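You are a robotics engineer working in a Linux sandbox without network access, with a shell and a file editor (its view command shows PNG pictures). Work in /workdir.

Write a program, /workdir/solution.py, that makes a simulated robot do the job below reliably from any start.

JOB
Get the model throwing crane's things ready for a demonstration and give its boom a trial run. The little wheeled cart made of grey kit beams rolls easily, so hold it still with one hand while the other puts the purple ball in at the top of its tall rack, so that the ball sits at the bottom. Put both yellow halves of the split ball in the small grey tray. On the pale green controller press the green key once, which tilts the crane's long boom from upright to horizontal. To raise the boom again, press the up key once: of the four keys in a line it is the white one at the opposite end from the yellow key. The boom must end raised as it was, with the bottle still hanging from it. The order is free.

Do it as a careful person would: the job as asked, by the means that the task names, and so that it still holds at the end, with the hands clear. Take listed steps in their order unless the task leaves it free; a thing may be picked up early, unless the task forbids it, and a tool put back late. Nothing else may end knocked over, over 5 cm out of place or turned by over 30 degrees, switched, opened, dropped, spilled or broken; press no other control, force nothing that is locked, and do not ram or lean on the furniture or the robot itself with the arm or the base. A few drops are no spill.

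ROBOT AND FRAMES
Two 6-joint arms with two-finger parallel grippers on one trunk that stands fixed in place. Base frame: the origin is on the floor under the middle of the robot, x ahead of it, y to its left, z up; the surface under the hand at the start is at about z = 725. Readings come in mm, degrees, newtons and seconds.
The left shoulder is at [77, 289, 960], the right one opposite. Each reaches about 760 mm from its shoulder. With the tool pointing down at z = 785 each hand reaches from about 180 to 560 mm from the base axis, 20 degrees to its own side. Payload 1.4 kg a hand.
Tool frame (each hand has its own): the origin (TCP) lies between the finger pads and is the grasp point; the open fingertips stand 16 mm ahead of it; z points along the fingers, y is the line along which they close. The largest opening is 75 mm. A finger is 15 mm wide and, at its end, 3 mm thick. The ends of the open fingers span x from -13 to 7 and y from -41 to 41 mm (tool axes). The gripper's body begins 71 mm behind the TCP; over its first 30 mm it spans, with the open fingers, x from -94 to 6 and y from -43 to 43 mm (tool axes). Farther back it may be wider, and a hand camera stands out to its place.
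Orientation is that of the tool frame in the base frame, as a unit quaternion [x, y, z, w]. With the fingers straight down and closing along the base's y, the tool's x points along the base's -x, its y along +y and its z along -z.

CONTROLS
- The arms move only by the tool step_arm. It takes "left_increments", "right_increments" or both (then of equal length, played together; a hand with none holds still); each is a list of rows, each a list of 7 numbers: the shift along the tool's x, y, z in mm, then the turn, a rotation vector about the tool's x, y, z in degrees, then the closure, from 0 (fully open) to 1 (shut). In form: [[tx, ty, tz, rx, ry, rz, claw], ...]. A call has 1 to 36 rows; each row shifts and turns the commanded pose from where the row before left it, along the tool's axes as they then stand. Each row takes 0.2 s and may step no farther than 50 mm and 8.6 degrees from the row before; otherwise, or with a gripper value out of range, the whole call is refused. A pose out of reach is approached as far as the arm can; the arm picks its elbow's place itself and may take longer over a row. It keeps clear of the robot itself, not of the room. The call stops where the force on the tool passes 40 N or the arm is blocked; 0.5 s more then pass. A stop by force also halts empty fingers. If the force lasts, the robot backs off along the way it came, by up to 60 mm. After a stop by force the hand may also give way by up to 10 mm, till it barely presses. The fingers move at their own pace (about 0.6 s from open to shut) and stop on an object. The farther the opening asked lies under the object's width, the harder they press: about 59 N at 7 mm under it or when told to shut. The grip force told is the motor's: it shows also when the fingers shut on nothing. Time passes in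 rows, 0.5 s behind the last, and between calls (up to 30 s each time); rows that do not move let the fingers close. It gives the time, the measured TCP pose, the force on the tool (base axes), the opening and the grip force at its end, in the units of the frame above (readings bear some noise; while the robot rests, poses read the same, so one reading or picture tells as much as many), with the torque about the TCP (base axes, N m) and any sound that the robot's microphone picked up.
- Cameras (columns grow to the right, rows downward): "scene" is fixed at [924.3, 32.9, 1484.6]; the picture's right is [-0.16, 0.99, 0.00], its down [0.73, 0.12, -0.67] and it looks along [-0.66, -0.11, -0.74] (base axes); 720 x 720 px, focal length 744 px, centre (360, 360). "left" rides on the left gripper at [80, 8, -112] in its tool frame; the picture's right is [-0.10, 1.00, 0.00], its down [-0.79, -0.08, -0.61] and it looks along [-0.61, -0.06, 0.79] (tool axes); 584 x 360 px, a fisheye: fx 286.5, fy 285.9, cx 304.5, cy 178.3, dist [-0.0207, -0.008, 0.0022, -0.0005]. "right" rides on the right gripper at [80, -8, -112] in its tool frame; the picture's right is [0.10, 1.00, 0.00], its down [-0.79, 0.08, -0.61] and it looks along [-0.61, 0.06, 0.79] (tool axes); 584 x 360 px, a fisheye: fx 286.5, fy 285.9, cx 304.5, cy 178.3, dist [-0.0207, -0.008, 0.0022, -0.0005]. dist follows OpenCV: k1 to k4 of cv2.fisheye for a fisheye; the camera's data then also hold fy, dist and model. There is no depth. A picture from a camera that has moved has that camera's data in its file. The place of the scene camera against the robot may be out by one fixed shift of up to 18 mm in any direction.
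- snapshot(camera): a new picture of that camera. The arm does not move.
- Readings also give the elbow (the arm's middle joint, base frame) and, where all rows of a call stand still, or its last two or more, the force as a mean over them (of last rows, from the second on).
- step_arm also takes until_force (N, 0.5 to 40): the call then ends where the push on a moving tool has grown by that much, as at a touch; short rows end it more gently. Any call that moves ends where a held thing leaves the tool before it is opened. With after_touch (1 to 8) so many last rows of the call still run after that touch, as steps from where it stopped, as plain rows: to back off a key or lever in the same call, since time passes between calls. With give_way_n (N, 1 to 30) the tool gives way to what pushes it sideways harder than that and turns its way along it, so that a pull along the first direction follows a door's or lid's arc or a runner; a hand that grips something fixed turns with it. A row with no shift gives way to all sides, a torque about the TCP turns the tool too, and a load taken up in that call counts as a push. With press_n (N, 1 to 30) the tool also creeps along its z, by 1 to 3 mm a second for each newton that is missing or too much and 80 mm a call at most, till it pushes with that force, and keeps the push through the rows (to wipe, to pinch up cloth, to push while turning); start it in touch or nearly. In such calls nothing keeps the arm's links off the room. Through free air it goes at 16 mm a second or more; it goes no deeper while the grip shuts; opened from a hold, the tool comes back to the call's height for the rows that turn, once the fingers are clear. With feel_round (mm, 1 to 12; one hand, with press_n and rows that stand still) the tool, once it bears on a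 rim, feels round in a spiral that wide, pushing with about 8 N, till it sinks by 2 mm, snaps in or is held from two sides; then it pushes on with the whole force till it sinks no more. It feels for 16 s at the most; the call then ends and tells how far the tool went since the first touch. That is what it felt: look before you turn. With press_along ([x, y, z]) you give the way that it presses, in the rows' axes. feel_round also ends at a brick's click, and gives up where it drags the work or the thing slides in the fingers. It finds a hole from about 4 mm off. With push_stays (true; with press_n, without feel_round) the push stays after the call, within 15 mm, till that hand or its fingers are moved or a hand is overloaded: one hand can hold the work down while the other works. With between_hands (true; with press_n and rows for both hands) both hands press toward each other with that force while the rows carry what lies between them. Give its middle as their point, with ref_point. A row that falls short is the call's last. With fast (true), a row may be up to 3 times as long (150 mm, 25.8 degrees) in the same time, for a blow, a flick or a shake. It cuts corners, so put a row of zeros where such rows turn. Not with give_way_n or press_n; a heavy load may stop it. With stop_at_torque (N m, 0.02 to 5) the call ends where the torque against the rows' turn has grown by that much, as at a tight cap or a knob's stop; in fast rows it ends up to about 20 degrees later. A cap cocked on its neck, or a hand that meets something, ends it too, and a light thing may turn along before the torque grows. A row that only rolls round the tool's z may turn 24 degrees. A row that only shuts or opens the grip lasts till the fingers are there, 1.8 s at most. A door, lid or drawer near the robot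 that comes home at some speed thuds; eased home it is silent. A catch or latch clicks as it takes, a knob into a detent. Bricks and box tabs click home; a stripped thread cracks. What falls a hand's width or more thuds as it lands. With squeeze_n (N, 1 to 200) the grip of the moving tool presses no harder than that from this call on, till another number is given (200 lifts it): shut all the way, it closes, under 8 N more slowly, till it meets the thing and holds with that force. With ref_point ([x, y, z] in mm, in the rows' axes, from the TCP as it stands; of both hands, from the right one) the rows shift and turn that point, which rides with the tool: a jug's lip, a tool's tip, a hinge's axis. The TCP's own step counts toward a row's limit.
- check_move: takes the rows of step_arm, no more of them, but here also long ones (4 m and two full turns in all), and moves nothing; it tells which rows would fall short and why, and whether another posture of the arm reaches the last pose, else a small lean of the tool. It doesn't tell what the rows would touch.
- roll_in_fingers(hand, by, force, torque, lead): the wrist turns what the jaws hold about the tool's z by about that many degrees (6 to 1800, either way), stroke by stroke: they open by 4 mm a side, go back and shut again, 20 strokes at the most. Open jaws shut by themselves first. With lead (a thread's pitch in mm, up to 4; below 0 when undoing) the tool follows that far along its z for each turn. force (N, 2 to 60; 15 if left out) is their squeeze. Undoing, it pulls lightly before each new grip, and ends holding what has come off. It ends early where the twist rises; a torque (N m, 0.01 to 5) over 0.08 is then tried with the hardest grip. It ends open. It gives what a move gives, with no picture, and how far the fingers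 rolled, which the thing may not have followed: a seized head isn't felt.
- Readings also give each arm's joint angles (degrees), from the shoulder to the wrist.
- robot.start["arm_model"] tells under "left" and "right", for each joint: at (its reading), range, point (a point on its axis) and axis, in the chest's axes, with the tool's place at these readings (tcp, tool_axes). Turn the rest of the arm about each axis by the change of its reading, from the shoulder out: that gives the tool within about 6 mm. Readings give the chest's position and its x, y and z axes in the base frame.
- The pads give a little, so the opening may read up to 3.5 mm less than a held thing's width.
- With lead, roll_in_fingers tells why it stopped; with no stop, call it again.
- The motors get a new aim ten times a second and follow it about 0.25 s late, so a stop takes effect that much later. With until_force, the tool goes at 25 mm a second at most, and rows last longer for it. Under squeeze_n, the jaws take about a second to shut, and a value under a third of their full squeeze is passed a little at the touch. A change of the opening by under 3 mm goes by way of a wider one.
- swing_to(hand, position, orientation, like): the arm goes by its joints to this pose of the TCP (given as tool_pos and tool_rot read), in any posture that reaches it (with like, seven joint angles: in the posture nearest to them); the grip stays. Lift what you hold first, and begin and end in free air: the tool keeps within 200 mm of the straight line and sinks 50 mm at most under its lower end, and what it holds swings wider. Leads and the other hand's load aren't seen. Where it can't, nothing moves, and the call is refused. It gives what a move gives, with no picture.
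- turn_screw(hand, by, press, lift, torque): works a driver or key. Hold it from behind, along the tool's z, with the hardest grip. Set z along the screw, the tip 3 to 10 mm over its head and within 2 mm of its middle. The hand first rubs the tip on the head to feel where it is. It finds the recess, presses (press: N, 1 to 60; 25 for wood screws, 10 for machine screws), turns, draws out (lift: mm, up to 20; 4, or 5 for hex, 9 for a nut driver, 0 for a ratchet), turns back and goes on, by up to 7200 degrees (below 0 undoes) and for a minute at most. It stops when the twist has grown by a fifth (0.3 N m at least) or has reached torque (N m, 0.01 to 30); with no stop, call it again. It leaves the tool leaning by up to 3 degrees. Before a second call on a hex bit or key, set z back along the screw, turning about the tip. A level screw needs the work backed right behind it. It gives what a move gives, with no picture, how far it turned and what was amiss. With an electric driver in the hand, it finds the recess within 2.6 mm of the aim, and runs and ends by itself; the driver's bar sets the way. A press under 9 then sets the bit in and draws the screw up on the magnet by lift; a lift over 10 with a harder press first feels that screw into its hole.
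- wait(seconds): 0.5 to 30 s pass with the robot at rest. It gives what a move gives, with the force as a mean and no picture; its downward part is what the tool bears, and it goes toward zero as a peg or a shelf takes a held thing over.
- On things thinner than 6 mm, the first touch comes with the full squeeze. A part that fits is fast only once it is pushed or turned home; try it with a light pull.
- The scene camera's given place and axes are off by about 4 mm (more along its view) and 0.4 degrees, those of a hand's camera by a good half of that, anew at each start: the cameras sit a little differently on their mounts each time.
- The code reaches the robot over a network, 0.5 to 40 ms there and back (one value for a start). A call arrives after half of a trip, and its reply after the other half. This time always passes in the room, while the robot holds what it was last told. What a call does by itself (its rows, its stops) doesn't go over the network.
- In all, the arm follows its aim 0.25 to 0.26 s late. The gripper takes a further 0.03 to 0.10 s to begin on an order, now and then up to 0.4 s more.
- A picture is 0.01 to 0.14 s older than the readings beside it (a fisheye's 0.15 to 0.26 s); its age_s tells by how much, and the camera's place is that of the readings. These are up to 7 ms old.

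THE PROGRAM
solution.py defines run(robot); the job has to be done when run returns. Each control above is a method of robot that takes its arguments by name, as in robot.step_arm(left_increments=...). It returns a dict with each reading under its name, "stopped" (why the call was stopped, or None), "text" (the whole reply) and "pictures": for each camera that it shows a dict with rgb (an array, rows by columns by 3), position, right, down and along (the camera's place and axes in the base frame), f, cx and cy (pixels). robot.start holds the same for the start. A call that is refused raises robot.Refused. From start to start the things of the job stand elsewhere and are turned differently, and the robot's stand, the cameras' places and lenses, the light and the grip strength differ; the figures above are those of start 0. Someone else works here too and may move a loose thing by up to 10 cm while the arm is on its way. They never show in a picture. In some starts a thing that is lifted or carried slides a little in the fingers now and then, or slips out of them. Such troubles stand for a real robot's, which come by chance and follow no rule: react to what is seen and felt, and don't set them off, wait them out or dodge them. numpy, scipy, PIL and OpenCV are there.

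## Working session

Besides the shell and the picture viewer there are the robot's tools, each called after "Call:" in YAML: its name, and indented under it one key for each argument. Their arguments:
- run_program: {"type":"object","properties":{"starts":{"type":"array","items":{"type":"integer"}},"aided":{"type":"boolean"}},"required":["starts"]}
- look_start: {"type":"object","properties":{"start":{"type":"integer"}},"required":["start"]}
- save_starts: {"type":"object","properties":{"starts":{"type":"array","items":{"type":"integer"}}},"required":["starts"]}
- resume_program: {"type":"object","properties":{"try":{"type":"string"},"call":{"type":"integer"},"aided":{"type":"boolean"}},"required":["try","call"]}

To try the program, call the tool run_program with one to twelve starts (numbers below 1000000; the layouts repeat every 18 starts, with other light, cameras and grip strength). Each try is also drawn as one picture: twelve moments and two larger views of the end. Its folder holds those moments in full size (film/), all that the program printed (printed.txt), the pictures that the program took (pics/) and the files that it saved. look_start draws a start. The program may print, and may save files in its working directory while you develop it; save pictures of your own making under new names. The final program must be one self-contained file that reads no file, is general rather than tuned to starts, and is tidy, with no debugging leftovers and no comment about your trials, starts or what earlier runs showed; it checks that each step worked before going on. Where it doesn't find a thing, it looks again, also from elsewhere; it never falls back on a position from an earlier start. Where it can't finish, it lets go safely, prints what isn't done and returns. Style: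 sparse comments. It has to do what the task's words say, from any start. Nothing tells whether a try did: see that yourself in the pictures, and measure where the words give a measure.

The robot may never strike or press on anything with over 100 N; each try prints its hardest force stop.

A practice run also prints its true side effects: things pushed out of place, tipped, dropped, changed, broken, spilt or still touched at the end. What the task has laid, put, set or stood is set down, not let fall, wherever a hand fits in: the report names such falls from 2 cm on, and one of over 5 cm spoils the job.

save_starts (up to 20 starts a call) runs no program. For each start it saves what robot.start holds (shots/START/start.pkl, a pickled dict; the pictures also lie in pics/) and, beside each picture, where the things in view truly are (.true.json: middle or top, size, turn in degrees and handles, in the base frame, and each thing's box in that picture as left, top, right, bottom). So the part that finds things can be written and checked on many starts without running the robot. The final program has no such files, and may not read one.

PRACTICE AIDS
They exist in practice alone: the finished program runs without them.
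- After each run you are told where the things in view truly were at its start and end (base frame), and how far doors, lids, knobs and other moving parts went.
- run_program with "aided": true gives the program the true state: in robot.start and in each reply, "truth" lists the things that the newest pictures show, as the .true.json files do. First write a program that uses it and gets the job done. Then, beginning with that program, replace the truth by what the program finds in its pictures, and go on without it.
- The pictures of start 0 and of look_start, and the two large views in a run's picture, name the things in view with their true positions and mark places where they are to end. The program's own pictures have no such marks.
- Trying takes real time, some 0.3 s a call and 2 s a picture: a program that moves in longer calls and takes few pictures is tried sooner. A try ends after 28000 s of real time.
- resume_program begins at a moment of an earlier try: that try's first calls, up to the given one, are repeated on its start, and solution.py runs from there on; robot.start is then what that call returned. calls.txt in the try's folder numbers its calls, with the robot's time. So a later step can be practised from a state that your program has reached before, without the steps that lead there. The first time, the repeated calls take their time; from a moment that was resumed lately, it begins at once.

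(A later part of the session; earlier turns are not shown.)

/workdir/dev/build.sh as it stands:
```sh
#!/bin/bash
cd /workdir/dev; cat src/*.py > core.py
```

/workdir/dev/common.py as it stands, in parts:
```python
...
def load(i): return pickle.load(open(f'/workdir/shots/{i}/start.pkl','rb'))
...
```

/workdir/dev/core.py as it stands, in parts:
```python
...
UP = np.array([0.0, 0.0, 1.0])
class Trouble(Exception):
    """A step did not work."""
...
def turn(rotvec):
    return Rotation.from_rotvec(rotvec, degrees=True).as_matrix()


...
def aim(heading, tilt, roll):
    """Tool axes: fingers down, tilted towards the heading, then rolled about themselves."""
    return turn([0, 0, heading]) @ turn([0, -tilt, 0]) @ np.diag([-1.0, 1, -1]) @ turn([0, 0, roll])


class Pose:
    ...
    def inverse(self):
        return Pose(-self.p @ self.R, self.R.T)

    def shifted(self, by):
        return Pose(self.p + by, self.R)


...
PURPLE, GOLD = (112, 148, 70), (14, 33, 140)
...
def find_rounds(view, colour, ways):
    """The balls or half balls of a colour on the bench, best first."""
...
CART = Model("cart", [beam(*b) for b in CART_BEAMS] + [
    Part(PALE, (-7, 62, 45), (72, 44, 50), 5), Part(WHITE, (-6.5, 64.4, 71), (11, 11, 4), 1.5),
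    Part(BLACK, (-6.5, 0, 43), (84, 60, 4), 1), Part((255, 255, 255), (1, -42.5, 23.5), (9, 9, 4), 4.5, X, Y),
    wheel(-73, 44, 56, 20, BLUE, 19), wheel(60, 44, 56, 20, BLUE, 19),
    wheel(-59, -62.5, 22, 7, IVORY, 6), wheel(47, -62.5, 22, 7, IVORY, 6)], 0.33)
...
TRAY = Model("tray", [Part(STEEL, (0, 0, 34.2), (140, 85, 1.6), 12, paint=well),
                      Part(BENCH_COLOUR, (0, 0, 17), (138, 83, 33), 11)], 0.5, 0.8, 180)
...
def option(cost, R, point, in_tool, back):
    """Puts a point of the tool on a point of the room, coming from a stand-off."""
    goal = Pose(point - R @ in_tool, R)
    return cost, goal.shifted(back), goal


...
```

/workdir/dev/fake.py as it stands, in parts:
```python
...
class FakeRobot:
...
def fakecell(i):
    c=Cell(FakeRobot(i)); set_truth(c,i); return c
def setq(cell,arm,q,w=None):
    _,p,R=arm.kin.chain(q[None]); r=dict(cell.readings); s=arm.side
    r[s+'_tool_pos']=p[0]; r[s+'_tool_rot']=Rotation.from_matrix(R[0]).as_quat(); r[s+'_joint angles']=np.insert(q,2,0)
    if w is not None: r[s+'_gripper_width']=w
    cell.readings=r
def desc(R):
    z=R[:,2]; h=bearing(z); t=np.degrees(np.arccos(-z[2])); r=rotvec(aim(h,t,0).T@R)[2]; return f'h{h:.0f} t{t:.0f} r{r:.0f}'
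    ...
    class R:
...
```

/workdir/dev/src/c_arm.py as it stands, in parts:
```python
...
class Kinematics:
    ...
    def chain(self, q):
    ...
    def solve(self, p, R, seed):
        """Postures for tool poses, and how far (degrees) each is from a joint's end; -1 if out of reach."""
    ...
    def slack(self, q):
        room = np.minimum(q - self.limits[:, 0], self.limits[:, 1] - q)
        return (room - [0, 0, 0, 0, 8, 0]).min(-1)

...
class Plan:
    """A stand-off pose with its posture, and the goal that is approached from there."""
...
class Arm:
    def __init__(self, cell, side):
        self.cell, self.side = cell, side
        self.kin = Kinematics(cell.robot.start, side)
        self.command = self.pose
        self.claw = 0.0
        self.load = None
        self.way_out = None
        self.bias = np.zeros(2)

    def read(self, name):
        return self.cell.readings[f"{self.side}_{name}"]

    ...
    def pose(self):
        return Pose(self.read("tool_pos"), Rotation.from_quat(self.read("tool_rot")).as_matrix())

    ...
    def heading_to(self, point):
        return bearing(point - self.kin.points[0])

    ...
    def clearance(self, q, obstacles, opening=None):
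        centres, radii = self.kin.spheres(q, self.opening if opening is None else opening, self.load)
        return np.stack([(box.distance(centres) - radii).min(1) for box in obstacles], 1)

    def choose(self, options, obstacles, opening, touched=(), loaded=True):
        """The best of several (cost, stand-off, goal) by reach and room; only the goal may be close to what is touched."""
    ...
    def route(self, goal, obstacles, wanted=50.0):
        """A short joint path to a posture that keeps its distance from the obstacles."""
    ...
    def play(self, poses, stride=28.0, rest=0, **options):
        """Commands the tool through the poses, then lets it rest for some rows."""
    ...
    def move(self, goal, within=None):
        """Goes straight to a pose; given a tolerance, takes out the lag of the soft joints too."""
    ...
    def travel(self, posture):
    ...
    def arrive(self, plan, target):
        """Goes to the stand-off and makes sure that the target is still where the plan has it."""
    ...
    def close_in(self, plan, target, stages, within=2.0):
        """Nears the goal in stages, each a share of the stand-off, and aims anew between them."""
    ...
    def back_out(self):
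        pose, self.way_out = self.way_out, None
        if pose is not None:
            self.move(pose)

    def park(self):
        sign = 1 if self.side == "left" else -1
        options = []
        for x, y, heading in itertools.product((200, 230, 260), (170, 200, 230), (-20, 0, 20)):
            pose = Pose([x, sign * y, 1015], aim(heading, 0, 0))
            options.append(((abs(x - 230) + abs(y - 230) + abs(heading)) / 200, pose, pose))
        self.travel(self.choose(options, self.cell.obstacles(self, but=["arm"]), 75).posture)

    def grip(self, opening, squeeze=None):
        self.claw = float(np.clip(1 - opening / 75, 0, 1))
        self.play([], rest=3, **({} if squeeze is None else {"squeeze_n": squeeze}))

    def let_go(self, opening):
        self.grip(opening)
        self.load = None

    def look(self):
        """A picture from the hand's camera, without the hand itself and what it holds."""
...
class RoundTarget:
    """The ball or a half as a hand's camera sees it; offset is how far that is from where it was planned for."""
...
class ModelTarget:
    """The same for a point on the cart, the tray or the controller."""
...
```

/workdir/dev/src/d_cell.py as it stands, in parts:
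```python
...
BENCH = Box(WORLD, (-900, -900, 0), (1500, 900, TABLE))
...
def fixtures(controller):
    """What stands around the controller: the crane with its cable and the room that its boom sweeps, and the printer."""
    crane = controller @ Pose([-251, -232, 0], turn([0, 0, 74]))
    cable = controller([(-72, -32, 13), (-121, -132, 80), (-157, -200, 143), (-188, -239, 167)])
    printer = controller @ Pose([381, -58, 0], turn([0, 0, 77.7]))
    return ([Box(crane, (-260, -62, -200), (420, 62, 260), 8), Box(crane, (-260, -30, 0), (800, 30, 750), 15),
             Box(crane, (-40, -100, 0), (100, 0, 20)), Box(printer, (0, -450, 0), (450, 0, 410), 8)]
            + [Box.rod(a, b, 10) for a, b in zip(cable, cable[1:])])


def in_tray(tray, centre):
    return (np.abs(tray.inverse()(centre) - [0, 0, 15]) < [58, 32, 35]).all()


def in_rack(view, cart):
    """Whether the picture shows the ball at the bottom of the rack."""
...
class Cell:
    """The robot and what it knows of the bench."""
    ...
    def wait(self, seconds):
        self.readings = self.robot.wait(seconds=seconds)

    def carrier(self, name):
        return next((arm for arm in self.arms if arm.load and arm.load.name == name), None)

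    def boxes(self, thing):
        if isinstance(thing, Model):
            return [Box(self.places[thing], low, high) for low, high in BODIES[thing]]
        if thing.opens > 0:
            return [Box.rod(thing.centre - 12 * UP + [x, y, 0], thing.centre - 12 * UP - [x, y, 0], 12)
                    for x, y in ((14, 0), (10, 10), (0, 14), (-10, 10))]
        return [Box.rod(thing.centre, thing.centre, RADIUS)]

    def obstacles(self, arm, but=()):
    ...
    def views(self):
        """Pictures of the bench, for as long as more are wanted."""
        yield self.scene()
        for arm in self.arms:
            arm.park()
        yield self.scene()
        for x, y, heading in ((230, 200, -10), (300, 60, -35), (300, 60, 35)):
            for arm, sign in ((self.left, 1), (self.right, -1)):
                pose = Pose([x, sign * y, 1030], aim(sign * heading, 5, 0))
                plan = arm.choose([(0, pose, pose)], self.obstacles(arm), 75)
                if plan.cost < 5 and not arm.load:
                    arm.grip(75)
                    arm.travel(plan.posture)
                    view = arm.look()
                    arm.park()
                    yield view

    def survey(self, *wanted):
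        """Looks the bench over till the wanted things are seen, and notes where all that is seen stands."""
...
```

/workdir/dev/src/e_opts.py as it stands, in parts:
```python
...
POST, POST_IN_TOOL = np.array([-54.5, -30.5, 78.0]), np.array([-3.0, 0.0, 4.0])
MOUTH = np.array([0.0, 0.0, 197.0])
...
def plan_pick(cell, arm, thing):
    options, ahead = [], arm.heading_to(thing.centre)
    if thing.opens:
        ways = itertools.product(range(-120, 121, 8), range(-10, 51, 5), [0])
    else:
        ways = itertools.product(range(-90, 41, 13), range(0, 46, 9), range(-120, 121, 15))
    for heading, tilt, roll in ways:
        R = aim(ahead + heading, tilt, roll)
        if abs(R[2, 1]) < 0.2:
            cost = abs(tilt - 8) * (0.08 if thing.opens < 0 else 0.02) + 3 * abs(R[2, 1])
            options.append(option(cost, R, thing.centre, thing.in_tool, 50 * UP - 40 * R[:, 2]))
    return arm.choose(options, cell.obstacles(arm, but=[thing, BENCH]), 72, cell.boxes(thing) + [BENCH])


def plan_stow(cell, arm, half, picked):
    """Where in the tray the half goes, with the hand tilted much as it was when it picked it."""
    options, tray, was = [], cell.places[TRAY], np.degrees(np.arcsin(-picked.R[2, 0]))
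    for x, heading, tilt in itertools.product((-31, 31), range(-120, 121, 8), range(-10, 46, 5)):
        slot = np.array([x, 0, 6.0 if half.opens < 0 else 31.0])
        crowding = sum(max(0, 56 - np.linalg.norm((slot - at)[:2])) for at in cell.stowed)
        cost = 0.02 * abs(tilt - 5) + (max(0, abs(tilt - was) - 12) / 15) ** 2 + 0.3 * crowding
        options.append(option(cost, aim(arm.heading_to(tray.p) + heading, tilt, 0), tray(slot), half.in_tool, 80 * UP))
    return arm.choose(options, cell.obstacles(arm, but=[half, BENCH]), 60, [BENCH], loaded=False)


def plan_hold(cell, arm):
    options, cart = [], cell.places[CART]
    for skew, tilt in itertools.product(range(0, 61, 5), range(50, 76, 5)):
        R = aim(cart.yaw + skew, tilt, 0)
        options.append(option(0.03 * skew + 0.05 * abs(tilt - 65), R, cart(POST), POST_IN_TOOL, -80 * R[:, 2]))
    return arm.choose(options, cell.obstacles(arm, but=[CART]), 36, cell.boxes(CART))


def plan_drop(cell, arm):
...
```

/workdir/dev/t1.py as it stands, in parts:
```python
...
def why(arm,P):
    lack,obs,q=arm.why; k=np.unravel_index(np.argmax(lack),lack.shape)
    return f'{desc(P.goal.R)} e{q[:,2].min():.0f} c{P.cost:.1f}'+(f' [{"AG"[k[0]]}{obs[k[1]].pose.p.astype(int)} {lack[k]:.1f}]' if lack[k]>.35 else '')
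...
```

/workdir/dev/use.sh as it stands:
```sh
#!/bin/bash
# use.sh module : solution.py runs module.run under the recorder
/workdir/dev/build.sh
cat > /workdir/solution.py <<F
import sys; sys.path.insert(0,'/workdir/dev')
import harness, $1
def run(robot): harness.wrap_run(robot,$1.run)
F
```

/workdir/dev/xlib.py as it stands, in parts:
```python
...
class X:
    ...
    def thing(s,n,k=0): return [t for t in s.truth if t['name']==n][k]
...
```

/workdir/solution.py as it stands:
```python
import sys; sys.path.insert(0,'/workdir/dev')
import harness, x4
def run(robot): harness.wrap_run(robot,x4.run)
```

```bash
cd /workdir/dev
cat > t15.py <<'E'
from t1 import *
for i in (1,2,11,4,16):
    c=fakecell(i); L,R=c.left,c.right
    for b,park in((R,(230,-230,1015)),(L,(230,230,1015))):
        q,_=b.kin.solve(np.array([park],float),aim(0,0,0)[None],b.joints); setq(c,b,q[0])
    h=min(c.halves,key=lambda h:h.centre[1]); c.halves=[h]; c.ball=None
    print(i,h.centre,'cart',c.cart.p,round(c.cart.yaw),'in cart',c.cart.inverse()(h.centre),'in ctl',c.controller.inverse()(h.centre),'in tray',c.tray.inverse()(h.centre))
    for a in (L,R):
        for name,back in (('50/40',lambda R:50*UP-40*R[:,2]),('z75',lambda R:-75*R[:,2]+10*UP)):
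            for rolls in ([0],[-20,-10,0,10,20],[170,180,190]):
                O=[]
                for hd,t,r in itertools.product(range(-120,121,6),range(-10,56,5),rolls):
                    A=aim(a.heading_to(h.centre)+hd,t,r)
                    if abs(A[2,1])<.2: O.append(option(abs(t-8)*.02+3*abs(A[2,1]),A,h.centre,h.in_tool,back(A)))
                P=a.choose(O,c.obstacles(a,but=[h,BENCH]),72,c.boxes(h)+[BENCH]); print('   ',a.side,name,rolls[0],why(a,P),a.why[2][:,2])
E
timeout 560 python t15.py
```

```text
1 [551. -88. 751.] cart [ 414.2 -148.1  725. ] -105 in cart [-93.5 116.6  26. ] in ctl [117.7 -80.8  26. ] in tray [156.  13.  26.]
    left 50/40 0 h-92 t55 r0 e36 c32.3 [G[ 458 -153  753] 1.1] [43.9 36.2]
    left 50/40 -20 h-38 t35 r-20 e45 c8.9 [A[ 417 -143  806] 0.9] [55.3 45.2]
    left 50/40 170 h-92 t45 r-170 e24 c128.7 [G[521  67 742] 1.8] [37.9 24. ]
    left z75 0 h-92 t55 r0 e36 c32.3 [G[ 458 -153  753] 1.1] [51.  36.2]
    left z75 -20 h-38 t35 r-20 e45 c8.7 [A[ 417 -143  806] 0.9] [67.3 45.2]
    left z75 170 h-92 t45 r-170 e24 c128.7 [G[521  67 742] 1.8] [43.9 24. ]
    right 50/40 0 h-19 t15 r-0 e39 c9.9 [G[ 477 -158  762] 0.8] [39.2 45.4]
    right 50/40 -20 h-31 t25 r-20 e49 c5.6 [G[ 477 -158  762] 0.6] [48.7 52.3]
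    right 50/40 170 h101 t25 r180 e29 c35.2 [G[ 477 -158  762] 1.3] [29.5 40. ]
    right z75 0 h-19 t15 r-0 e45 c9.9 [G[ 477 -158  762] 0.8] [46.1 45.4]
    right z75 -20 h-25 t20 r-10 e51 c7.7 [G[ 477 -158  762] 0.8] [52.7 50.7]
    right z75 170 h101 t25 r180 e29 c35.2 [G[ 477 -158  762] 1.3] [29.3 40. ]
2 [537. -71. 751.] cart [ 414.2 -148.1  725. ] -105 in cart [-106.3   98.7   26. ] in ctl [ 109.5 -101.3   26. ] in tray [ 30.4 129.4  26. ]
    left 50/40 0 h-98 t55 r0 e39 c26.8 [G[515  90 742] 1.0] [41.4 39. ]
    left 50/40 -20 h-26 t30 r-20 e48 c9.8 [A[ 417 -143  806] 0.9] [53.8 47.7]
    left 50/40 170 h-92 t30 r-170 e28 c37.3 [G[496  12 742] 1.0] [31.3 28.1]
    left z75 0 h-98 t55 r0 e39 c26.8 [G[515  90 742] 1.0] [45.6 39. ]
    left z75 -20 h-26 t30 r-20 e48 c11.6 [A[ 417 -143  806] 1.0] [64.6 47.7]
    left z75 170 h-92 t30 r-170 e28 c37.3 [G[496  12 742] 1.0] [39.5 28.1]
    right 50/40 0 h-10 t15 r-0 e46 c7.6 [G[ 477 -158  762] 0.7] [46.1 50.8]
    right 50/40 -20 h-22 t25 r-20 e58 c5.4 [A[ 417 -143  806] 0.7] [57.7 59.8]
    right 50/40 170 h-58 t15 r170 e26 c49.6 [G[ 458 -153  753] 1.7] [26.4 41.3]
    right z75 0 h-10 t15 r-0 e51 c7.6 [A[ 417 -143  806] 0.8] [52.3 50.8]
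    right z75 -20 h-10 t15 r-0 e51 c7.6 [A[ 417 -143  806] 0.8] [52.3 50.8]
    right z75 170 h86 t10 r-0 e23 c41.2 [G[ 458 -153  753] 1.4] [22.7 34.2]
11 [537. -71. 751.] cart [ 414.2 -148.1  725. ] -105 in cart [-106.3   98.7   26. ] in ctl [ 109.5 -101.3   26. ] in tray [ 30.4 129.4  26. ]
    left 50/40 0 h-98 t55 r-0 e39 c27.0 [G[515  90 742] 1.0] [41.1 38.7]
    left 50/40 -20 h-26 t30 r-20 e47 c9.9 [A[ 417 -143  806] 0.9] [53.7 47.5]
    left 50/40 170 h-92 t30 r-170 e28 c37.9 [G[496  12 742] 1.0] [31.  27.7]
    left z75 0 h-98 t55 r-0 e39 c27.0 [G[515  90 742] 1.0] [45.4 38.7]
    left z75 -20 h-26 t30 r-20 e47 c11.5 [A[ 417 -143  806] 1.0] [64.5 47.5]
    left z75 170 h-92 t30 r-170 e28 c37.9 [G[496  12 742] 1.0] [39.3 27.7]
    right 50/40 0 h-10 t15 r-0 e46 c7.6 [G[ 477 -158  762] 0.7] [46.2 50.8]
    right 50/40 -20 h-22 t25 r-20 e58 c5.4 [A[ 417 -143  806] 0.7] [57.8 59.9]
    right 50/40 170 h-58 t15 r170 e27 c49.6 [G[ 458 -153  753] 1.7] [26.8 41.4]
    right z75 0 h-10 t15 r-0 e51 c7.6 [A[ 417 -143  806] 0.8] [52.3 50.8]
    right z75 -20 h-10 t15 r-0 e51 c7.6 [A[ 417 -143  806] 0.8] [52.3 50.8]
    right z75 170 h86 t10 r-0 e23 c40.0 [G[ 458 -153  753] 1.4] [23.2 34.4]
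4 [502. -35. 751.] cart [ 379.2 -112.1  725. ] -105 in cart [-106.3   98.7   26. ] in ctl [ 109.5 -101.3   26. ] in tray [117.3 -65.7  26. ]
    left 50/40 0 h-103 t40 r0 e46 c4.9 [G[489 123 742] 0.5] [45.8 49.8]
    left 50/40 -20 h-97 t35 r20 e59 c1.4 [59.3 61.3]
    left 50/40 170 h-91 t15 r-170 e47 c6.4 [G[ 423 -117  753] 0.6] [46.6 51.3]
    left z75 0 h-103 t40 r0 e49 c4.9 [G[489 123 742] 0.5] [49.3 49.8]
    left z75 -20 h-97 t35 r20 e61 c1.4 [63.5 61.3]
    left z75 170 h-91 t15 r-170 e50 c6.4 [G[ 423 -117  753] 0.6] [50.4 51.3]
    right 50/40 0 h67 t15 r0 e56 c4.0 [A[ 382 -107  806] 0.6] [55.6 59.5]
    right 50/40 -20 h67 t15 r0 e56 c4.0 [A[ 382 -107  806] 0.6] [55.6 59.5]
    right 50/40 170 h-29 t10 r-10 e31 c21.4 [G[ 423 -117  753] 0.6] [30.7 42.9]
    right z75 0 h-11 t15 r-0 e59 c6.3 [A[ 382 -107  806] 0.8] [58.8 58.5]
    right z75 -20 h49 t10 r-20 e52 c4.4 [A[ 382 -107  806] 0.6] [52.4 53. ]
    right z75 170 h-29 t10 r-10 e36 c15.6 [A[ 382 -107  806] 0.6] [36.1 42.9]
16 [502. -35. 751.] cart [ 379.2 -112.1  725. ] -105 in cart [-106.3   98.7   26. ] in ctl [ 109.5 -101.3   26. ] in tray [ 29.7 130.1  26. ]
    left 50/40 0 h-103 t40 r0 e46 c4.8 [45.5 49.7]
    left 50/40 -20 h-97 t35 r20 e59 c1.4 [59.1 61.2]
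    left 50/40 170 h-97 t20 r-170 e45 c4.7 [45.3 49.4]
    left z75 0 h-103 t40 r0 e49 c4.1 [49.1 49.7]
    left z75 -20 h-97 t35 r20 e61 c1.3 [63.3 61.2]
    left z75 170 h-97 t20 r-170 e49 c3.5 [48.9 49.4]
    right 50/40 0 h67 t15 r-0 e56 c4.0 [A[ 382 -107  806] 0.6] [55.5 59.5]
    right 50/40 -20 h67 t15 r-0 e56 c4.0 [A[ 382 -107  806] 0.6] [55.5 59.5]
    right 50/40 170 h-29 t10 r-10 e31 c21.4 [G[ 423 -117  753] 0.6] [30.7 42.9]
    right z75 0 h-11 t15 r0 e59 c6.3 [A[ 382 -107  806] 0.8] [58.7 58.5]
    right z75 -20 h49 t10 r-20 e52 c4.4 [A[ 382 -107  806] 0.6] [52.4 53. ]
    right z75 170 h-29 t10 r-10 e36 c15.6 [A[ 382 -107  806] 0.6] [36.1 42.9]
```

```bash
cd /workdir/dev; python - <<'E'
s=open('src/e_opts.py').read()
s=s.replace("range(-120, 121, 8), range(-10, 51, 5), [0])","range(-120, 121, 8), range(-10, 51, 5), range(-20, 21, 10))")
s=s.replace("        if abs(R[2, 1]) < 0.2:\n","        if abs(R[2, 1]) < (0.2 if thing.opens >= 0 else 0.05):\n")
s=s.replace("50 * UP - 40 * R[:, 2]","30 * UP - 55 * R[:, 2]").replace("+ 3 * abs(R[2, 1])","+ 30 * R[2, 1] ** 2")
a=s.index('def plan_stow'); b=s.index('def plan_hold')
s=s[:a]+'''def plan_stow(cell, arm, half, picked):
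    """Where in the tray the half goes, leaning little from how it lay when it was picked."""
    options, tray = [], cell.places[TRAY]
    for heading, tilt, roll in itertools.product(range(-120, 121, 10), range(-5, 46, 5), (-20, 0, 20)):
        R = aim(arm.heading_to(tray.p) + heading, tilt, roll)
        lean = np.degrees(np.arccos(np.clip(R[2] @ picked.R[2], -1, 1)))
        for slot in np.array([(x, 0, 6.0 if half.opens < 0 else 31.0) for x in (-31, 31)]):
            crowding = sum(max(0, 56 - np.linalg.norm((slot - at)[:2])) for at in cell.stowed)
            cost = 0.02 * abs(tilt - 5) + 30 * R[2, 1] ** 2 + (max(0, lean - 12) / 15) ** 2 + 0.3 * crowding
            options.append(option(cost, R, tray(slot), half.in_tool, 75 * UP - 10 * R[:, 2]))
    return arm.choose(options, cell.obstacles(arm, but=[half, BENCH]), 60, [BENCH], loaded=False)


'''+s[b:]
open('src/e_opts.py','w').write(s)
s=open('src/d_cell.py').read()
s=s.replace("Pose([381, -58, 0], turn([0, 0, 77.7]))","Pose([380, -61, 0], turn([0, 0, 77]))")
open('src/d_cell.py','w').write(s)
E
cat > src/f_job.py <<'E'


# ---------------------------------------------------------------- the job

SQUEEZE = 15
TRIES = 6


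def pick(cell, arm, thing, plan):
    target = RoundTarget(thing)
    arm.grip(72)
    arm.arrive(plan, target)
    arm.close_in(plan, target, (0.62, 0.33, 0))
    arm.grip(0, SQUEEZE)
    print("   gripped", arm.opening)  # DEV
    if not 45 < arm.opening < 56:
        raise Trouble(f"the fingers did not close on the {thing.name}")
    arm.load, arm.picked = thing, Plan(0, plan.above, plan.goal.shifted(target.offset), plan.posture)
    cell.halves = [half for half in cell.halves if half is not thing]
    cell.ball = None if cell.ball is thing else cell.ball
    arm.back_out()
    if not arm.holds():
        raise Trouble(f"the {thing.name} slipped")


def put_back(arm):
    arm.travel(arm.picked.posture)
    arm.way_out = arm.picked.above
    arm.move(arm.picked.goal.shifted(25 * UP), within=3)
    arm.move(arm.picked.goal, within=2)
    arm.let_go(68)


def pick_half(cell):
    """Picks the half that is easiest to get into the tray, with the arm that does that best."""
    ways = []
    for half, arm in itertools.product(cell.halves, cell.arms):
        plan = plan_pick(cell, arm, half)
        ways.append((plan.cost + (plan.cost < 40 and plan_stow(cell, arm, half, plan.goal).cost), arm, half, plan))
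    _, arm, half, plan = min(ways, key=lambda way: way[0])
    pick(cell, arm, half, plan)
    return arm


def stow(cell, arm):
    half, tray = arm.load, cell.places[TRAY]
    plan = plan_stow(cell, arm, half, arm.picked.goal)
    target = ModelTarget(TRAY, tray, tray.inverse()(plan.goal(half.in_tool)))
    arm.arrive(plan, target)
    arm.close_in(plan, target, (0.45, 0))
    arm.let_go(60)
    arm.back_out()
    seen = [target.pose.inverse()(h.centre) for h in find_rounds(arm.look(), GOLD, [half.opens]) if in_tray(target.pose, h.centre)]
    print("   stowed", seen)  # DEV
    seen = [at for at in seen if np.linalg.norm(at - target.point) < 25]
    if not seen:
        raise Trouble("the half is not seen in the tray")
    cell.stowed.append(seen[0])


def clear_halves(cell):
    for _ in range(3):
        cell.survey("tray", "halves")
        if len(cell.stowed) == 2:
            return
        arm = cell.carrier("half") or pick_half(cell)
        stow(cell, arm)
        arm.park()
    raise Trouble("a half is still outside the tray")


def hold_cart(cell, arm):
    """Pinches the rack's corner post, centred so that the fingers do not roll the cart."""
    plan, target = plan_hold(cell, arm), ModelTarget(CART, cell.places[CART], POST)
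    arm.grip(38)
    arm.arrive(plan, target)
    arm.close_in(plan, target, (0.62, 0.33, 0), within=1.5)
    arm.grip(0, 10)
    print("   holding", arm.opening)  # DEV
    if not 5 < arm.opening < 18:
        raise Trouble("the fingers did not close on the cart's post")


def load_ball(cell):
    holder, arm = cell.arms
    cell.survey("cart", "ball")
    if cell.racked:
        return
    if not arm.load:
        pick(cell, arm, cell.ball, plan_pick(cell, arm, cell.ball))
    hold_cart(cell, holder)
    plan, target = plan_drop(cell, arm), ModelTarget(CART, cell.places[CART], MOUTH)
    arm.arrive(plan, target)
    arm.close_in(plan, target, (0.4, 0))
    arm.let_go(62)
    cell.wait(1.5)
    arm.back_out()
    cell.racked = in_rack(arm.look(), target.pose)
    if not cell.racked:
        raise Trouble("the ball is not seen at the bottom of the rack")


def tap(cell, arm, depth):
    """One quick stroke on a key and off it; returns whether it clicked."""
    start = arm.command
    # A soft arm that is pushed down also slides outwards, which the stroke's slant makes up for.
    inwards = -turn([0, 0, arm.heading_to(start.p)])[:, 0]
    touch = start.shifted(-HOVER * UP)
    arm.play([touch, touch.shifted(depth * (SLANT * inwards - UP))], stride=10, then=start.shifted(30 * UP))
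    return "click" in cell.readings["text"]


def display_shows(cell, arm, plan, target, patience):
    """Reads the display from beside the keys till it has shown the wanted word or the patience is used up."""


def press(cell, key, word):
    pass


def try_boom(cell):
    pass


def tidy(cell):
    """Frees the hands, except of what they still carry, and takes them clear of the bench."""
    for arm in cell.arms[::-1]:
        if arm.load and not arm.holds():
            arm.load = None
        if not arm.load and arm.claw == 1 and arm.opening > 4:
            arm.grip(min(72, arm.opening + 26))
        arm.park()


def attempt(cell, step):
    for _ in range(TRIES):
        try:
            step(cell)
            return True
        except (Trouble, cell.robot.Refused) as trouble:
            print(f"{step.__name__}: {trouble}")
        finally:
            for _ in range(3):
                try:
                    tidy(cell)
                    break
                except (Trouble, cell.robot.Refused) as trouble:
                    print(f"tidy: {trouble}")
    return False
E
python - <<'E'
s=open('/workdir/dev/src/c_arm.py').read()
s=s.replace('''        self.load = None
        self.way_out = None
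''','''        self.load = self.picked = self.way_out = None
''')
s=s.replace('''    def let_go(''','''    def holds(self):
        return self.opening > 40

    def let_go(''')
open('/workdir/dev/src/c_arm.py','w').write(s)
E
cat > x5.py <<'E'
from fake import *
import harness
def run(robot):
    c=Cell(robot)
    for a in c.arms: a.move(a.command.shifted(45*UP))
    c.survey(); tidy(c)
    for step in (clear_halves,load_ball):
        print(step.__name__,len(robot.calls)); robot.tag=step.__name__[:5]; print('->',attempt(c,step),len(robot.calls),c.readings['clock'])
    c.survey('ball','halves','tray','cart')
E
./use.sh x5; python -c "import x5"
```

```text
(no output)
```

Call:
run_program:
  starts: [2,12]

```text
start 2: the program ran to its end; ended at 2 s after 2 calls; force stops 0; side effects: none; picture: runs/011_start2/film.png
truly, at the start (base frame, mm): ball cart middle [424.0, -144.0, 834.0], turned -105.0 degrees; plastic ball middle [590.0, -250.0, 751.0], turned -118.0 degrees; cart ball rack top [414.0, -147.0, 770.0], turned -105.0 degrees; half of a split ball middle [542.0, 152.0, 738.0], turned -117.0 degrees; grey scrap tray top [467.0, 42.0, 728.0], turned -135.0 degrees; half of a split ball middle [537.0, -71.0, 738.0], turned -135.0 degrees; level key middle [675.0, -6.0, 770.0], slid to -0.0 (shut 0.0, open 2.0); up key middle [687.0, 17.0, 770.0], slid to -0.0 (shut 0.0, open 2.0); ball gate middle [384.0, -136.0, 781.0], turned to 0.0 degrees (shut 0.0, open 95.0); cart front wheel middle [341.0, -177.0, 736.0], turned to 0.0 degrees (shut 0.0, open 360.0); cart lamp key middle [479.0, -158.0, 796.0], slid to -0.0 (shut 0.0, open 2.0); cart front wheel middle [369.0, -74.0, 736.0], turned to 0.0 degrees (shut 0.0, open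 360.0); cart wheel middle [441.0, -218.0, 753.0], turned to 0.0 degrees (shut 0.0, open 360.0); cart wheel middle [476.0, -88.0, 753.0], turned to 0.0 degrees (shut 0.0, open 360.0); printer front flap middle [315.0, -491.0, 935.0], turned to -0.0 degrees (shut 0.0, open 88.0); scrap tray middle [467.0, 42.0, 742.0], turned -135.0 degrees
truly, at the end (base frame, mm): ball cart middle [424.0, -144.0, 834.0], turned -105.0 degrees; plastic ball middle [590.0, -250.0, 751.0], turned -118.0 degrees; cart ball rack top [414.0, -147.0, 770.0], turned -105.0 degrees; half of a split ball middle [542.0, 152.0, 738.0], turned -117.0 degrees; grey scrap tray top [467.0, 42.0, 728.0], turned -135.0 degrees; half of a split ball middle [537.0, -71.0, 738.0], turned -135.0 degrees; level key middle [675.0, -6.0, 770.0], slid to -0.0 (shut 0.0, open 2.0); up key middle [687.0, 17.0, 770.0], slid to -0.0 (shut 0.0, open 2.0); ball gate middle [384.0, -136.0, 781.0], turned to 0.0 degrees (shut 0.0, open 95.0); cart front wheel middle [341.0, -177.0, 736.0], turned to 0.0 degrees (shut 0.0, open 360.0); cart lamp key middle [479.0, -158.0, 796.0], slid to -0.0 (shut 0.0, open 2.0); cart front wheel middle [369.0, -74.0, 736.0], turned to 0.0 degrees (shut 0.0, open 360.0); cart wheel middle [441.0, -218.0, 753.0], turned to 0.0 degrees (shut 0.0, open 360.0); cart wheel middle [476.0, -88.0, 753.0], turned to 0.0 degrees (shut 0.0, open 360.0); printer front flap middle [315.0, -491.0, 935.0], turned to -0.0 degrees (shut 0.0, open 88.0); scrap tray middle [467.0, 42.0, 742.0], turned -135.0 degrees
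truly, parts that move: level key slides from 0 (shut) to 2 (open) mm: -0 at the start, -0 to -0 on the way, -0 at the end; up key slides from 0 (shut) to 2 (open) mm: -0 at the start, -0 to -0 on the way, -0 at the end; ball gate turns from 0 (shut) to 95 (open) degrees: 0 at the start, 0 to 0 on the way, 0 at the end; cart front wheel turns from 0 (shut) to 360 (open) degrees: 0 at the start, 0 to 0 on the way, 0 at the end; cart lamp key slides from 0 (shut) to 2 (open) mm: -0 at the start, -0 to -0 on the way, -0 at the end; cart front wheel turns from 0 (shut) to 360 (open) degrees: 0 at the start, 0 to 0 on the way, 0 at the end; cart wheel turns from 0 (shut) to 360 (open) degrees: 0 at the start, 0 to 0 on the way, 0 at the end; cart wheel turns from 0 (shut) to 360 (open) degrees: 0 at the start, 0 to 0 on the way, 0 at the end
ay
    raise Trouble(f"the {self.side} arm stopped short: {stopped or 'out of reach'}")
core.Trouble: the left arm stopped short: out of reach
real 4

start 12: the program ran to its end; ended at 2 s after 2 calls; force stops 0; side effects: none; picture: runs/011_start12/film.png
truly, at the start (base frame, mm): ball cart middle [355.0, -54.0, 834.0], turned -126.0 degrees; plastic ball middle [496.0, -134.0, 751.0], turned -160.0 degrees; cart ball rack top [344.0, -54.0, 770.0], turned -126.0 degrees; half of a split ball middle [511.0, 254.0, 738.0], turned -155.0 degrees; grey scrap tray top [450.0, 158.0, 728.0], turned -54.0 degrees; half of a split ball middle [502.0, 35.0, 738.0], turned -135.0 degrees; level key middle [639.0, 100.0, 770.0], slid to -0.0 (shut 0.0, open 2.0); up key middle [652.0, 123.0, 770.0], slid to -0.0 (shut 0.0, open 2.0); cart lamp key middle [401.0, -87.0, 796.0], slid to -0.0 (shut 0.0, open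 2.0); ball gate middle [320.0, -32.0, 781.0], turned to 0.0 degrees (shut 0.0, open 95.0); cart wheel middle [344.0, -129.0, 753.0], turned to 0.0 degrees (shut 0.0, open 360.0); cart front wheel middle [266.0, -55.0, 736.0], turned to 0.0 degrees (shut 0.0, open 360.0); cart wheel middle [423.0, -21.0, 753.0], turned to 0.0 degrees (shut 0.0, open 360.0); cart front wheel middle [328.0, 31.0, 736.0], turned to 0.0 degrees (shut 0.0, open 360.0); printer front flap middle [280.0, -385.0, 935.0], turned to -0.0 degrees (shut 0.0, open 88.0); scrap tray middle [450.0, 158.0, 742.0], turned -54.0 degrees
truly, at the end (base frame, mm): ball cart middle [355.0, -54.0, 834.0], turned -126.0 degrees; plastic ball middle [496.0, -134.0, 751.0], turned -160.0 degrees; cart ball rack top [344.0, -54.0, 770.0], turned -126.0 degrees; half of a split ball middle [511.0, 254.0, 738.0], turned -155.0 degrees; grey scrap tray top [450.0, 158.0, 728.0], turned -54.0 degrees; half of a split ball middle [502.0, 35.0, 738.0], turned -135.0 degrees; level key middle [639.0, 100.0, 770.0], slid to -0.0 (shut 0.0, open 2.0); up key middle [652.0, 123.0, 770.0], slid to -0.0 (shut 0.0, open 2.0); cart lamp key middle [401.0, -87.0, 796.0], slid to -0.0 (shut 0.0, open 2.0); ball gate middle [320.0, -32.0, 781.0], turned to 0.0 degrees (shut 0.0, open 95.0); cart wheel middle [344.0, -129.0, 753.0], turned to 0.0 degrees (shut 0.0, open 360.0); cart front wheel middle [266.0, -55.0, 736.0], turned to 0.0 degrees (shut 0.0, open 360.0); cart wheel middle [423.0, -21.0, 753.0], turned to 0.0 degrees (shut 0.0, open 360.0); cart front wheel middle [328.0, 31.0, 736.0], turned to 0.0 degrees (shut 0.0, open 360.0); printer front flap middle [280.0, -385.0, 935.0], turned to -0.0 degrees (shut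 0.0, open 88.0); scrap tray middle [450.0, 158.0, 742.0], turned -54.0 degrees
truly, parts that move: level key slides from 0 (shut) to 2 (open) mm: -0 at the start, -0 to -0 on the way, -0 at the end; up key slides from 0 (shut) to 2 (open) mm: -0 at the start, -0 to -0 on the way, -0 at the end; cart lamp key slides from 0 (shut) to 2 (open) mm: -0 at the start, -0 to -0 on the way, -0 at the end; ball gate turns from 0 (shut) to 95 (open) degrees: 0 at the start, 0 to 0 on the way, 0 at the end; cart wheel turns from 0 (shut) to 360 (open) degrees: 0 at the start, 0 to 0 on the way, 0 at the end; cart front wheel turns from 0 (shut) to 360 (open) degrees: 0 at the start, 0 to 0 on the way, 0 at the end; cart wheel turns from 0 (shut) to 360 (open) degrees: 0 at the start, 0 to 0 on the way, 0 at the end; cart front wheel turns from 0 (shut) to 360 (open) degrees: 0 at the start, 0 to 0 on the way, 0 at the end
ay
    raise Trouble(f"the {self.side} arm stopped short: {stopped or 'out of reach'}")
core.Trouble: the left arm stopped short: out of reach
real 3
```

```bash
cd /workdir/dev; sed -i '/45\*UP/d' x5.py; cat > t16.py <<'E'
from fake import *
for i in range(18):
    c=fakecell(i); o=[]
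    for a in c.arms[::-1]:
        def travel(q,a=a):
            path=a.route(q,c.obstacles(a)); cl=a.clearance(path,c.obstacles(a)).min(1); _,p,R=a.kin.chain(path)
            o.append(f'{a.side} {p[-1]} {desc(R[-1])} clear {cl[[0,1,2,4,8,16,24]].round()} slack {a.kin.slack(path)[[0,1,3,24]].round()}'); setq(c,a,q)
        a.travel=travel; a.park()
    print(i,*o)
E
python t16.py
```

```text
/workdir/dev/fake.py:20: RuntimeWarning: invalid value encountered in arccos
  z=R[:,2]; h=bearing(z); t=np.degrees(np.arccos(-z[2])); r=rotvec(aim(h,t,0).T@R)[2]; return f'h{h:.0f} t{t:.0f} r{r:.0f}'
numpy/linalg/_linalg.py:2431: RuntimeWarning: invalid value encountered in det
  r = _umath_linalg.det(a, signature=signature)
Traceback (most recent call last):
  File "/workdir/dev/t16.py", line 8, in <module>
    a.travel=travel; a.park()
                     ~~~~~~^^
  File "/workdir/dev/core.py", line 793, in park
    self.travel(self.choose(options, self.cell.obstacles(self, but=["arm"]), 75).posture)
    ~~~~~~~~~~~^^^^^^^^^^^^^^^^^^^^^^^^^^^^^^^^^^^^^^^^^^^^^^^^^^^^^^^^^^^^^^^^^^^^^^^^^^
  File "/workdir/dev/t16.py", line 7, in travel
    o.append(f'{a.side} {p[-1]} {desc(R[-1])} clear {cl[[0,1,2,4,8,16,24]].round()} slack {a.kin.slack(path)[[0,1,3,24]].round()}'); setq(c,a,q)
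                                 ~~~~^^^^^^^
  File "/workdir/dev/fake.py", line 20, in desc
    z=R[:,2]; h=bearing(z); t=np.degrees(np.arccos(-z[2])); r=rotvec(aim(h,t,0).T@R)[2]; return f'h{h:.0f} t{t:.0f} r{r:.0f}'
                                                              ~~~~~~^^^^^^^^^^^^^^^^
  File "/workdir/dev/core.py", line 35, in rotvec
    return Rotation.from_matrix(matrix).as_rotvec(degrees=True)
           ~~~~~~~~~~~~~~~~~~~~^^^^^^^^
  File "scipy/spatial/transform/_rotation.pyx", line 1159, in scipy.spatial.transform._rotation.Rotation.from_matrix
numpy.linalg.LinAlgError: SVD did not converge
```

```bash
cd /workdir/dev; sed -i 's/np.arccos(-z\[2\])/np.arccos(np.clip(-z[2],-1,1))/' fake.py; python t16.py | cut -c1-230; python -c "
from fake import *
c=fakecell(0); print(c.left.kin.limits.T, c.left.joints)"; grep -n "out of reach" -A3 ../runs/011_start2/out.txt | head -5; python - <<'E'
import pickle
C=pickle.load(open('/workdir/runs/011_start2/calls.pkl','rb'))
print([l for l in C[0][2]['text'].split('\n') if 'reach' in l])
E
```

```text
0 right [ 260. -230. 1015.] h73 t0 r53 clear [ 7. 18. 28. 47. 74. 65. 48.] slack [16. 15. 13.  5.] left [ 260.  230. 1015.] h-6 t0 r-6 clear [117. 117. 117. 118. 119. 121. 121.] slack [14. 14. 13.  4.]
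1 right [ 260. -230. 1015.] h34 t0 r34 clear [31. 36. 41. 46. 59. 72. 86.] slack [14. 13. 12.  4.] left [ 260.  230. 1015.] h78 t0 r78 clear [115. 116. 116. 117. 119. 121. 121.] slack [14. 13. 12.  4.]
2 right [ 260. -230. 1015.] h-151 t0 r-151 clear [86. 88. 91. 95. 98. 90. 86.] slack [9. 9. 9. 5.] left [ 260.  230. 1015.] h146 t0 r146 clear [119. 119. 119. 120. 120. 121. 121.] slack [2. 2. 2. 5.]
3 right [ 260. -230. 1015.] h-21 t0 r-41 clear [22. 28. 39. 52. 78. 65. 48.] slack [15. 14. 13.  5.] left [ 260.  230. 1015.] h-171 t0 r-171 clear [118. 118. 118. 119. 120. 121. 121.] slack [14. 13. 13.  5.]
4 right [ 260. -230. 1015.] h-80 t0 r-100 clear [ 8. 19. 30. 46. 60. 62. 48.] slack [14. 14. 12.  5.] left [ 260.  230. 1015.] h143 t0 r143 clear [119. 119. 120. 120. 121. 121. 121.] slack [16. 15. 14.  5.]
5 right [ 260. -230. 1015.] h1 t0 r-19 clear [11. 20. 30. 49. 65. 65. 48.] slack [14. 14. 12.  5.] left [ 260.  230. 1015.] h-163 t0 r-163 clear [119. 119. 119. 120. 120. 121. 121.] slack [16. 15. 14.  4.]
6 right [ 230. -170. 1015.] h0 t0 r0 clear [24. 32. 41. 54. 70. 67. 51.] slack [15. 14. 14.  4.] left [ 260.  230. 1015.] h-156 t0 r-156 clear [118. 118. 118. 119. 120. 121. 121.] slack [15. 14. 13.  5.]
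7 right [ 260. -230. 1015.] h113 t0 r93 clear [31. 37. 41. 49. 53. 55. 59.] slack [7. 7. 8. 5.] left [ 260.  230. 1015.] h171 t0 r171 clear [116. 117. 118. 118. 119. 116.  88.] slack [5. 5. 5. 4.]
8 right [ 260. -230. 1015.] h17 t0 r-3 clear [23. 28. 35. 50. 60. 51. 48.] slack [14. 14. 13.  5.] left [ 260.  230. 1015.] h170 t0 r170 clear [119. 119. 119. 120. 120. 121. 121.] slack [16. 15. 14.  5.]
9 right [ 260. -230. 1015.] h8 t0 r-12 clear [58. 60. 61. 62. 57. 50. 48.] slack [8. 7. 7. 5.] left [ 260.  230. 1015.] h-14 t0 r-14 clear [117. 117. 118. 118. 120. 121. 121.] slack [10.  9.  9.  4.]
10 right [ 260. -230. 1015.] h105 t0 r85 clear [17. 34. 43. 47. 58. 63. 48.] slack [3. 5. 8. 5.] left [ 260.  230. 1015.] h16 t0 r16 clear [118. 118. 118. 119. 120. 121. 121.] slack [15. 14. 14.  4.]
11 right [ 260. -230. 1015.] h-151 t0 r-151 clear [79. 83. 86. 92. 99. 90. 86.] slack [9. 8. 8. 5.] left [ 260.  230. 1015.] h-32 t0 r-32 clear [118. 118. 118. 119. 120. 121. 121.] slack [14. 14. 13.  5.]
12 right [ 230. -170. 1015.] h81 t0 r81 clear [22. 30. 38. 56. 70. 76. 51.] slack [12. 14. 16.  4.] left [ 260.  230. 1015.] h178 t0 r178 clear [121. 121. 121. 121. 121. 121. 121.] slack [4. 4. 4. 5.]
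13 right [ 260. -230. 1015.] h152 t0 r132 clear [30. 37. 44. 58. 57. 54. 48.] slack [16. 14. 12.  5.] left [ 260.  230. 1015.] h13 t0 r13 clear [119. 119. 119. 120. 120. 121. 121.] slack [16. 15. 14.  5.]
14 right [ 260. -230. 1015.] h100 t0 r80 clear [ 8. 17. 26. 44. 65. 57. 59.] slack [16. 16. 16.  5.] left [ 260.  230. 1015.] h8 t0 r8 clear [115. 113. 112. 109. 106.  96.  88.] slack [14. 14. 13.  5.]
15 right [ 260. -230. 1015.] h-31 t0 r-31 clear [15. 23. 32. 49. 72. 66. 76.] slack [15. 15. 15.  5.] left [ 260.  230. 1015.] h-81 t0 r-81 clear [116. 116. 117. 118. 119. 117.  89.] slack [14. 13. 12.  5.]
16 right [ 260. -230. 1015.] h135 t0 r115 clear [34. 40. 45. 56. 77. 70. 48.] slack [3. 3. 3. 4.] left [ 260.  230. 1015.] h2 t0 r2 clear [119. 119. 119. 120. 120. 121. 121.] slack [3. 3. 4. 4.]
17 right [ 260. -230. 1015.] h105 t0 r85 clear [35. 39. 44. 50. 57. 53. 48.] slack [16. 15. 14.  5.] left [ 260.  230. 1015.] h-171 t0 r-171 clear [119. 119. 120. 120. 120. 121. 121.] slack [4. 4. 4. 5.]
[[-148.  -88.    2.  -88.    2. -118.]
 [ 173.  118.  175.   88.  178.  118.]] [32.5 17.9 87.8 73.7 90.3 32.3]
12:    raise Trouble(f"the {self.side} arm stopped short: {stopped or 'out of reach'}")
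13:core.Trouble: the left arm stopped short: out of reach
14-real 4
['left hand out of reach, approached as far as the arm can: row 2 (row 2: joint 4 at its end (1 is at the shoulder); short by 13.0 mm and 0.0 degrees)']
```

```bash
cd /workdir/dev; sed -i 's/pose = Pose(\[x, sign \* y, 1015\], aim(heading, 0, 0))/pose = Pose([x, sign * y, 1015], aim(heading, 18, 0))/; s/aim(sign \* heading, 5, 0))/aim(sign * heading, 15, 0))/' src/c_arm.py src/d_cell.py; ./use.sh x5; python t16.py | cut -c1-230 | sed -n '1p;3p;7p;13p;15p'
```

```text
0 right [ 230. -230. 1015.] h0 t18 r0 clear [ 7. 16. 24. 42. 55. 58. 77.] slack [16. 15. 14. 15.] left [ 230.  230. 1015.] h-0 t18 r-0 clear [117. 117. 118. 119. 121. 119. 113.] slack [14. 14. 14. 15.]
2 right [ 230. -230. 1015.] h0 t18 r0 clear [ 86.  90.  94. 102. 112. 118. 113.] slack [ 9. 10. 10. 15.] left [ 230.  230. 1015.] h0 t18 r0 clear [119. 119. 120. 120. 121. 119. 113.] slack [ 2.  2.  4. 15.]
6 right [ 230. -230. 1015.] h20 t18 r-0 clear [24. 35. 42. 52. 68. 64. 36.] slack [15. 15. 15. 16.] left [ 230.  230. 1015.] h-0 t18 r-0 clear [118. 118. 119. 120. 121. 119. 113.] slack [15. 15. 15. 15.]
12 right [ 230. -230. 1015.] h20 t18 r0 clear [22. 28. 35. 51. 72. 67. 36.] slack [12. 12. 11. 16.] left [ 230.  230. 1015.] h0 t18 r0 clear [121. 121. 121. 121. 121. 118. 113.] slack [ 4.  4.  5. 15.]
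14 right [ 230. -230. 1015.] h0 t18 r0 clear [ 8. 18. 31. 53. 64. 66. 74.] slack [16. 14. 12. 15.] left [ 230.  230. 1015.] h0 t18 r0 clear [115. 116. 117. 120. 121. 119. 113.] slack [14. 15. 15. 15.]
```

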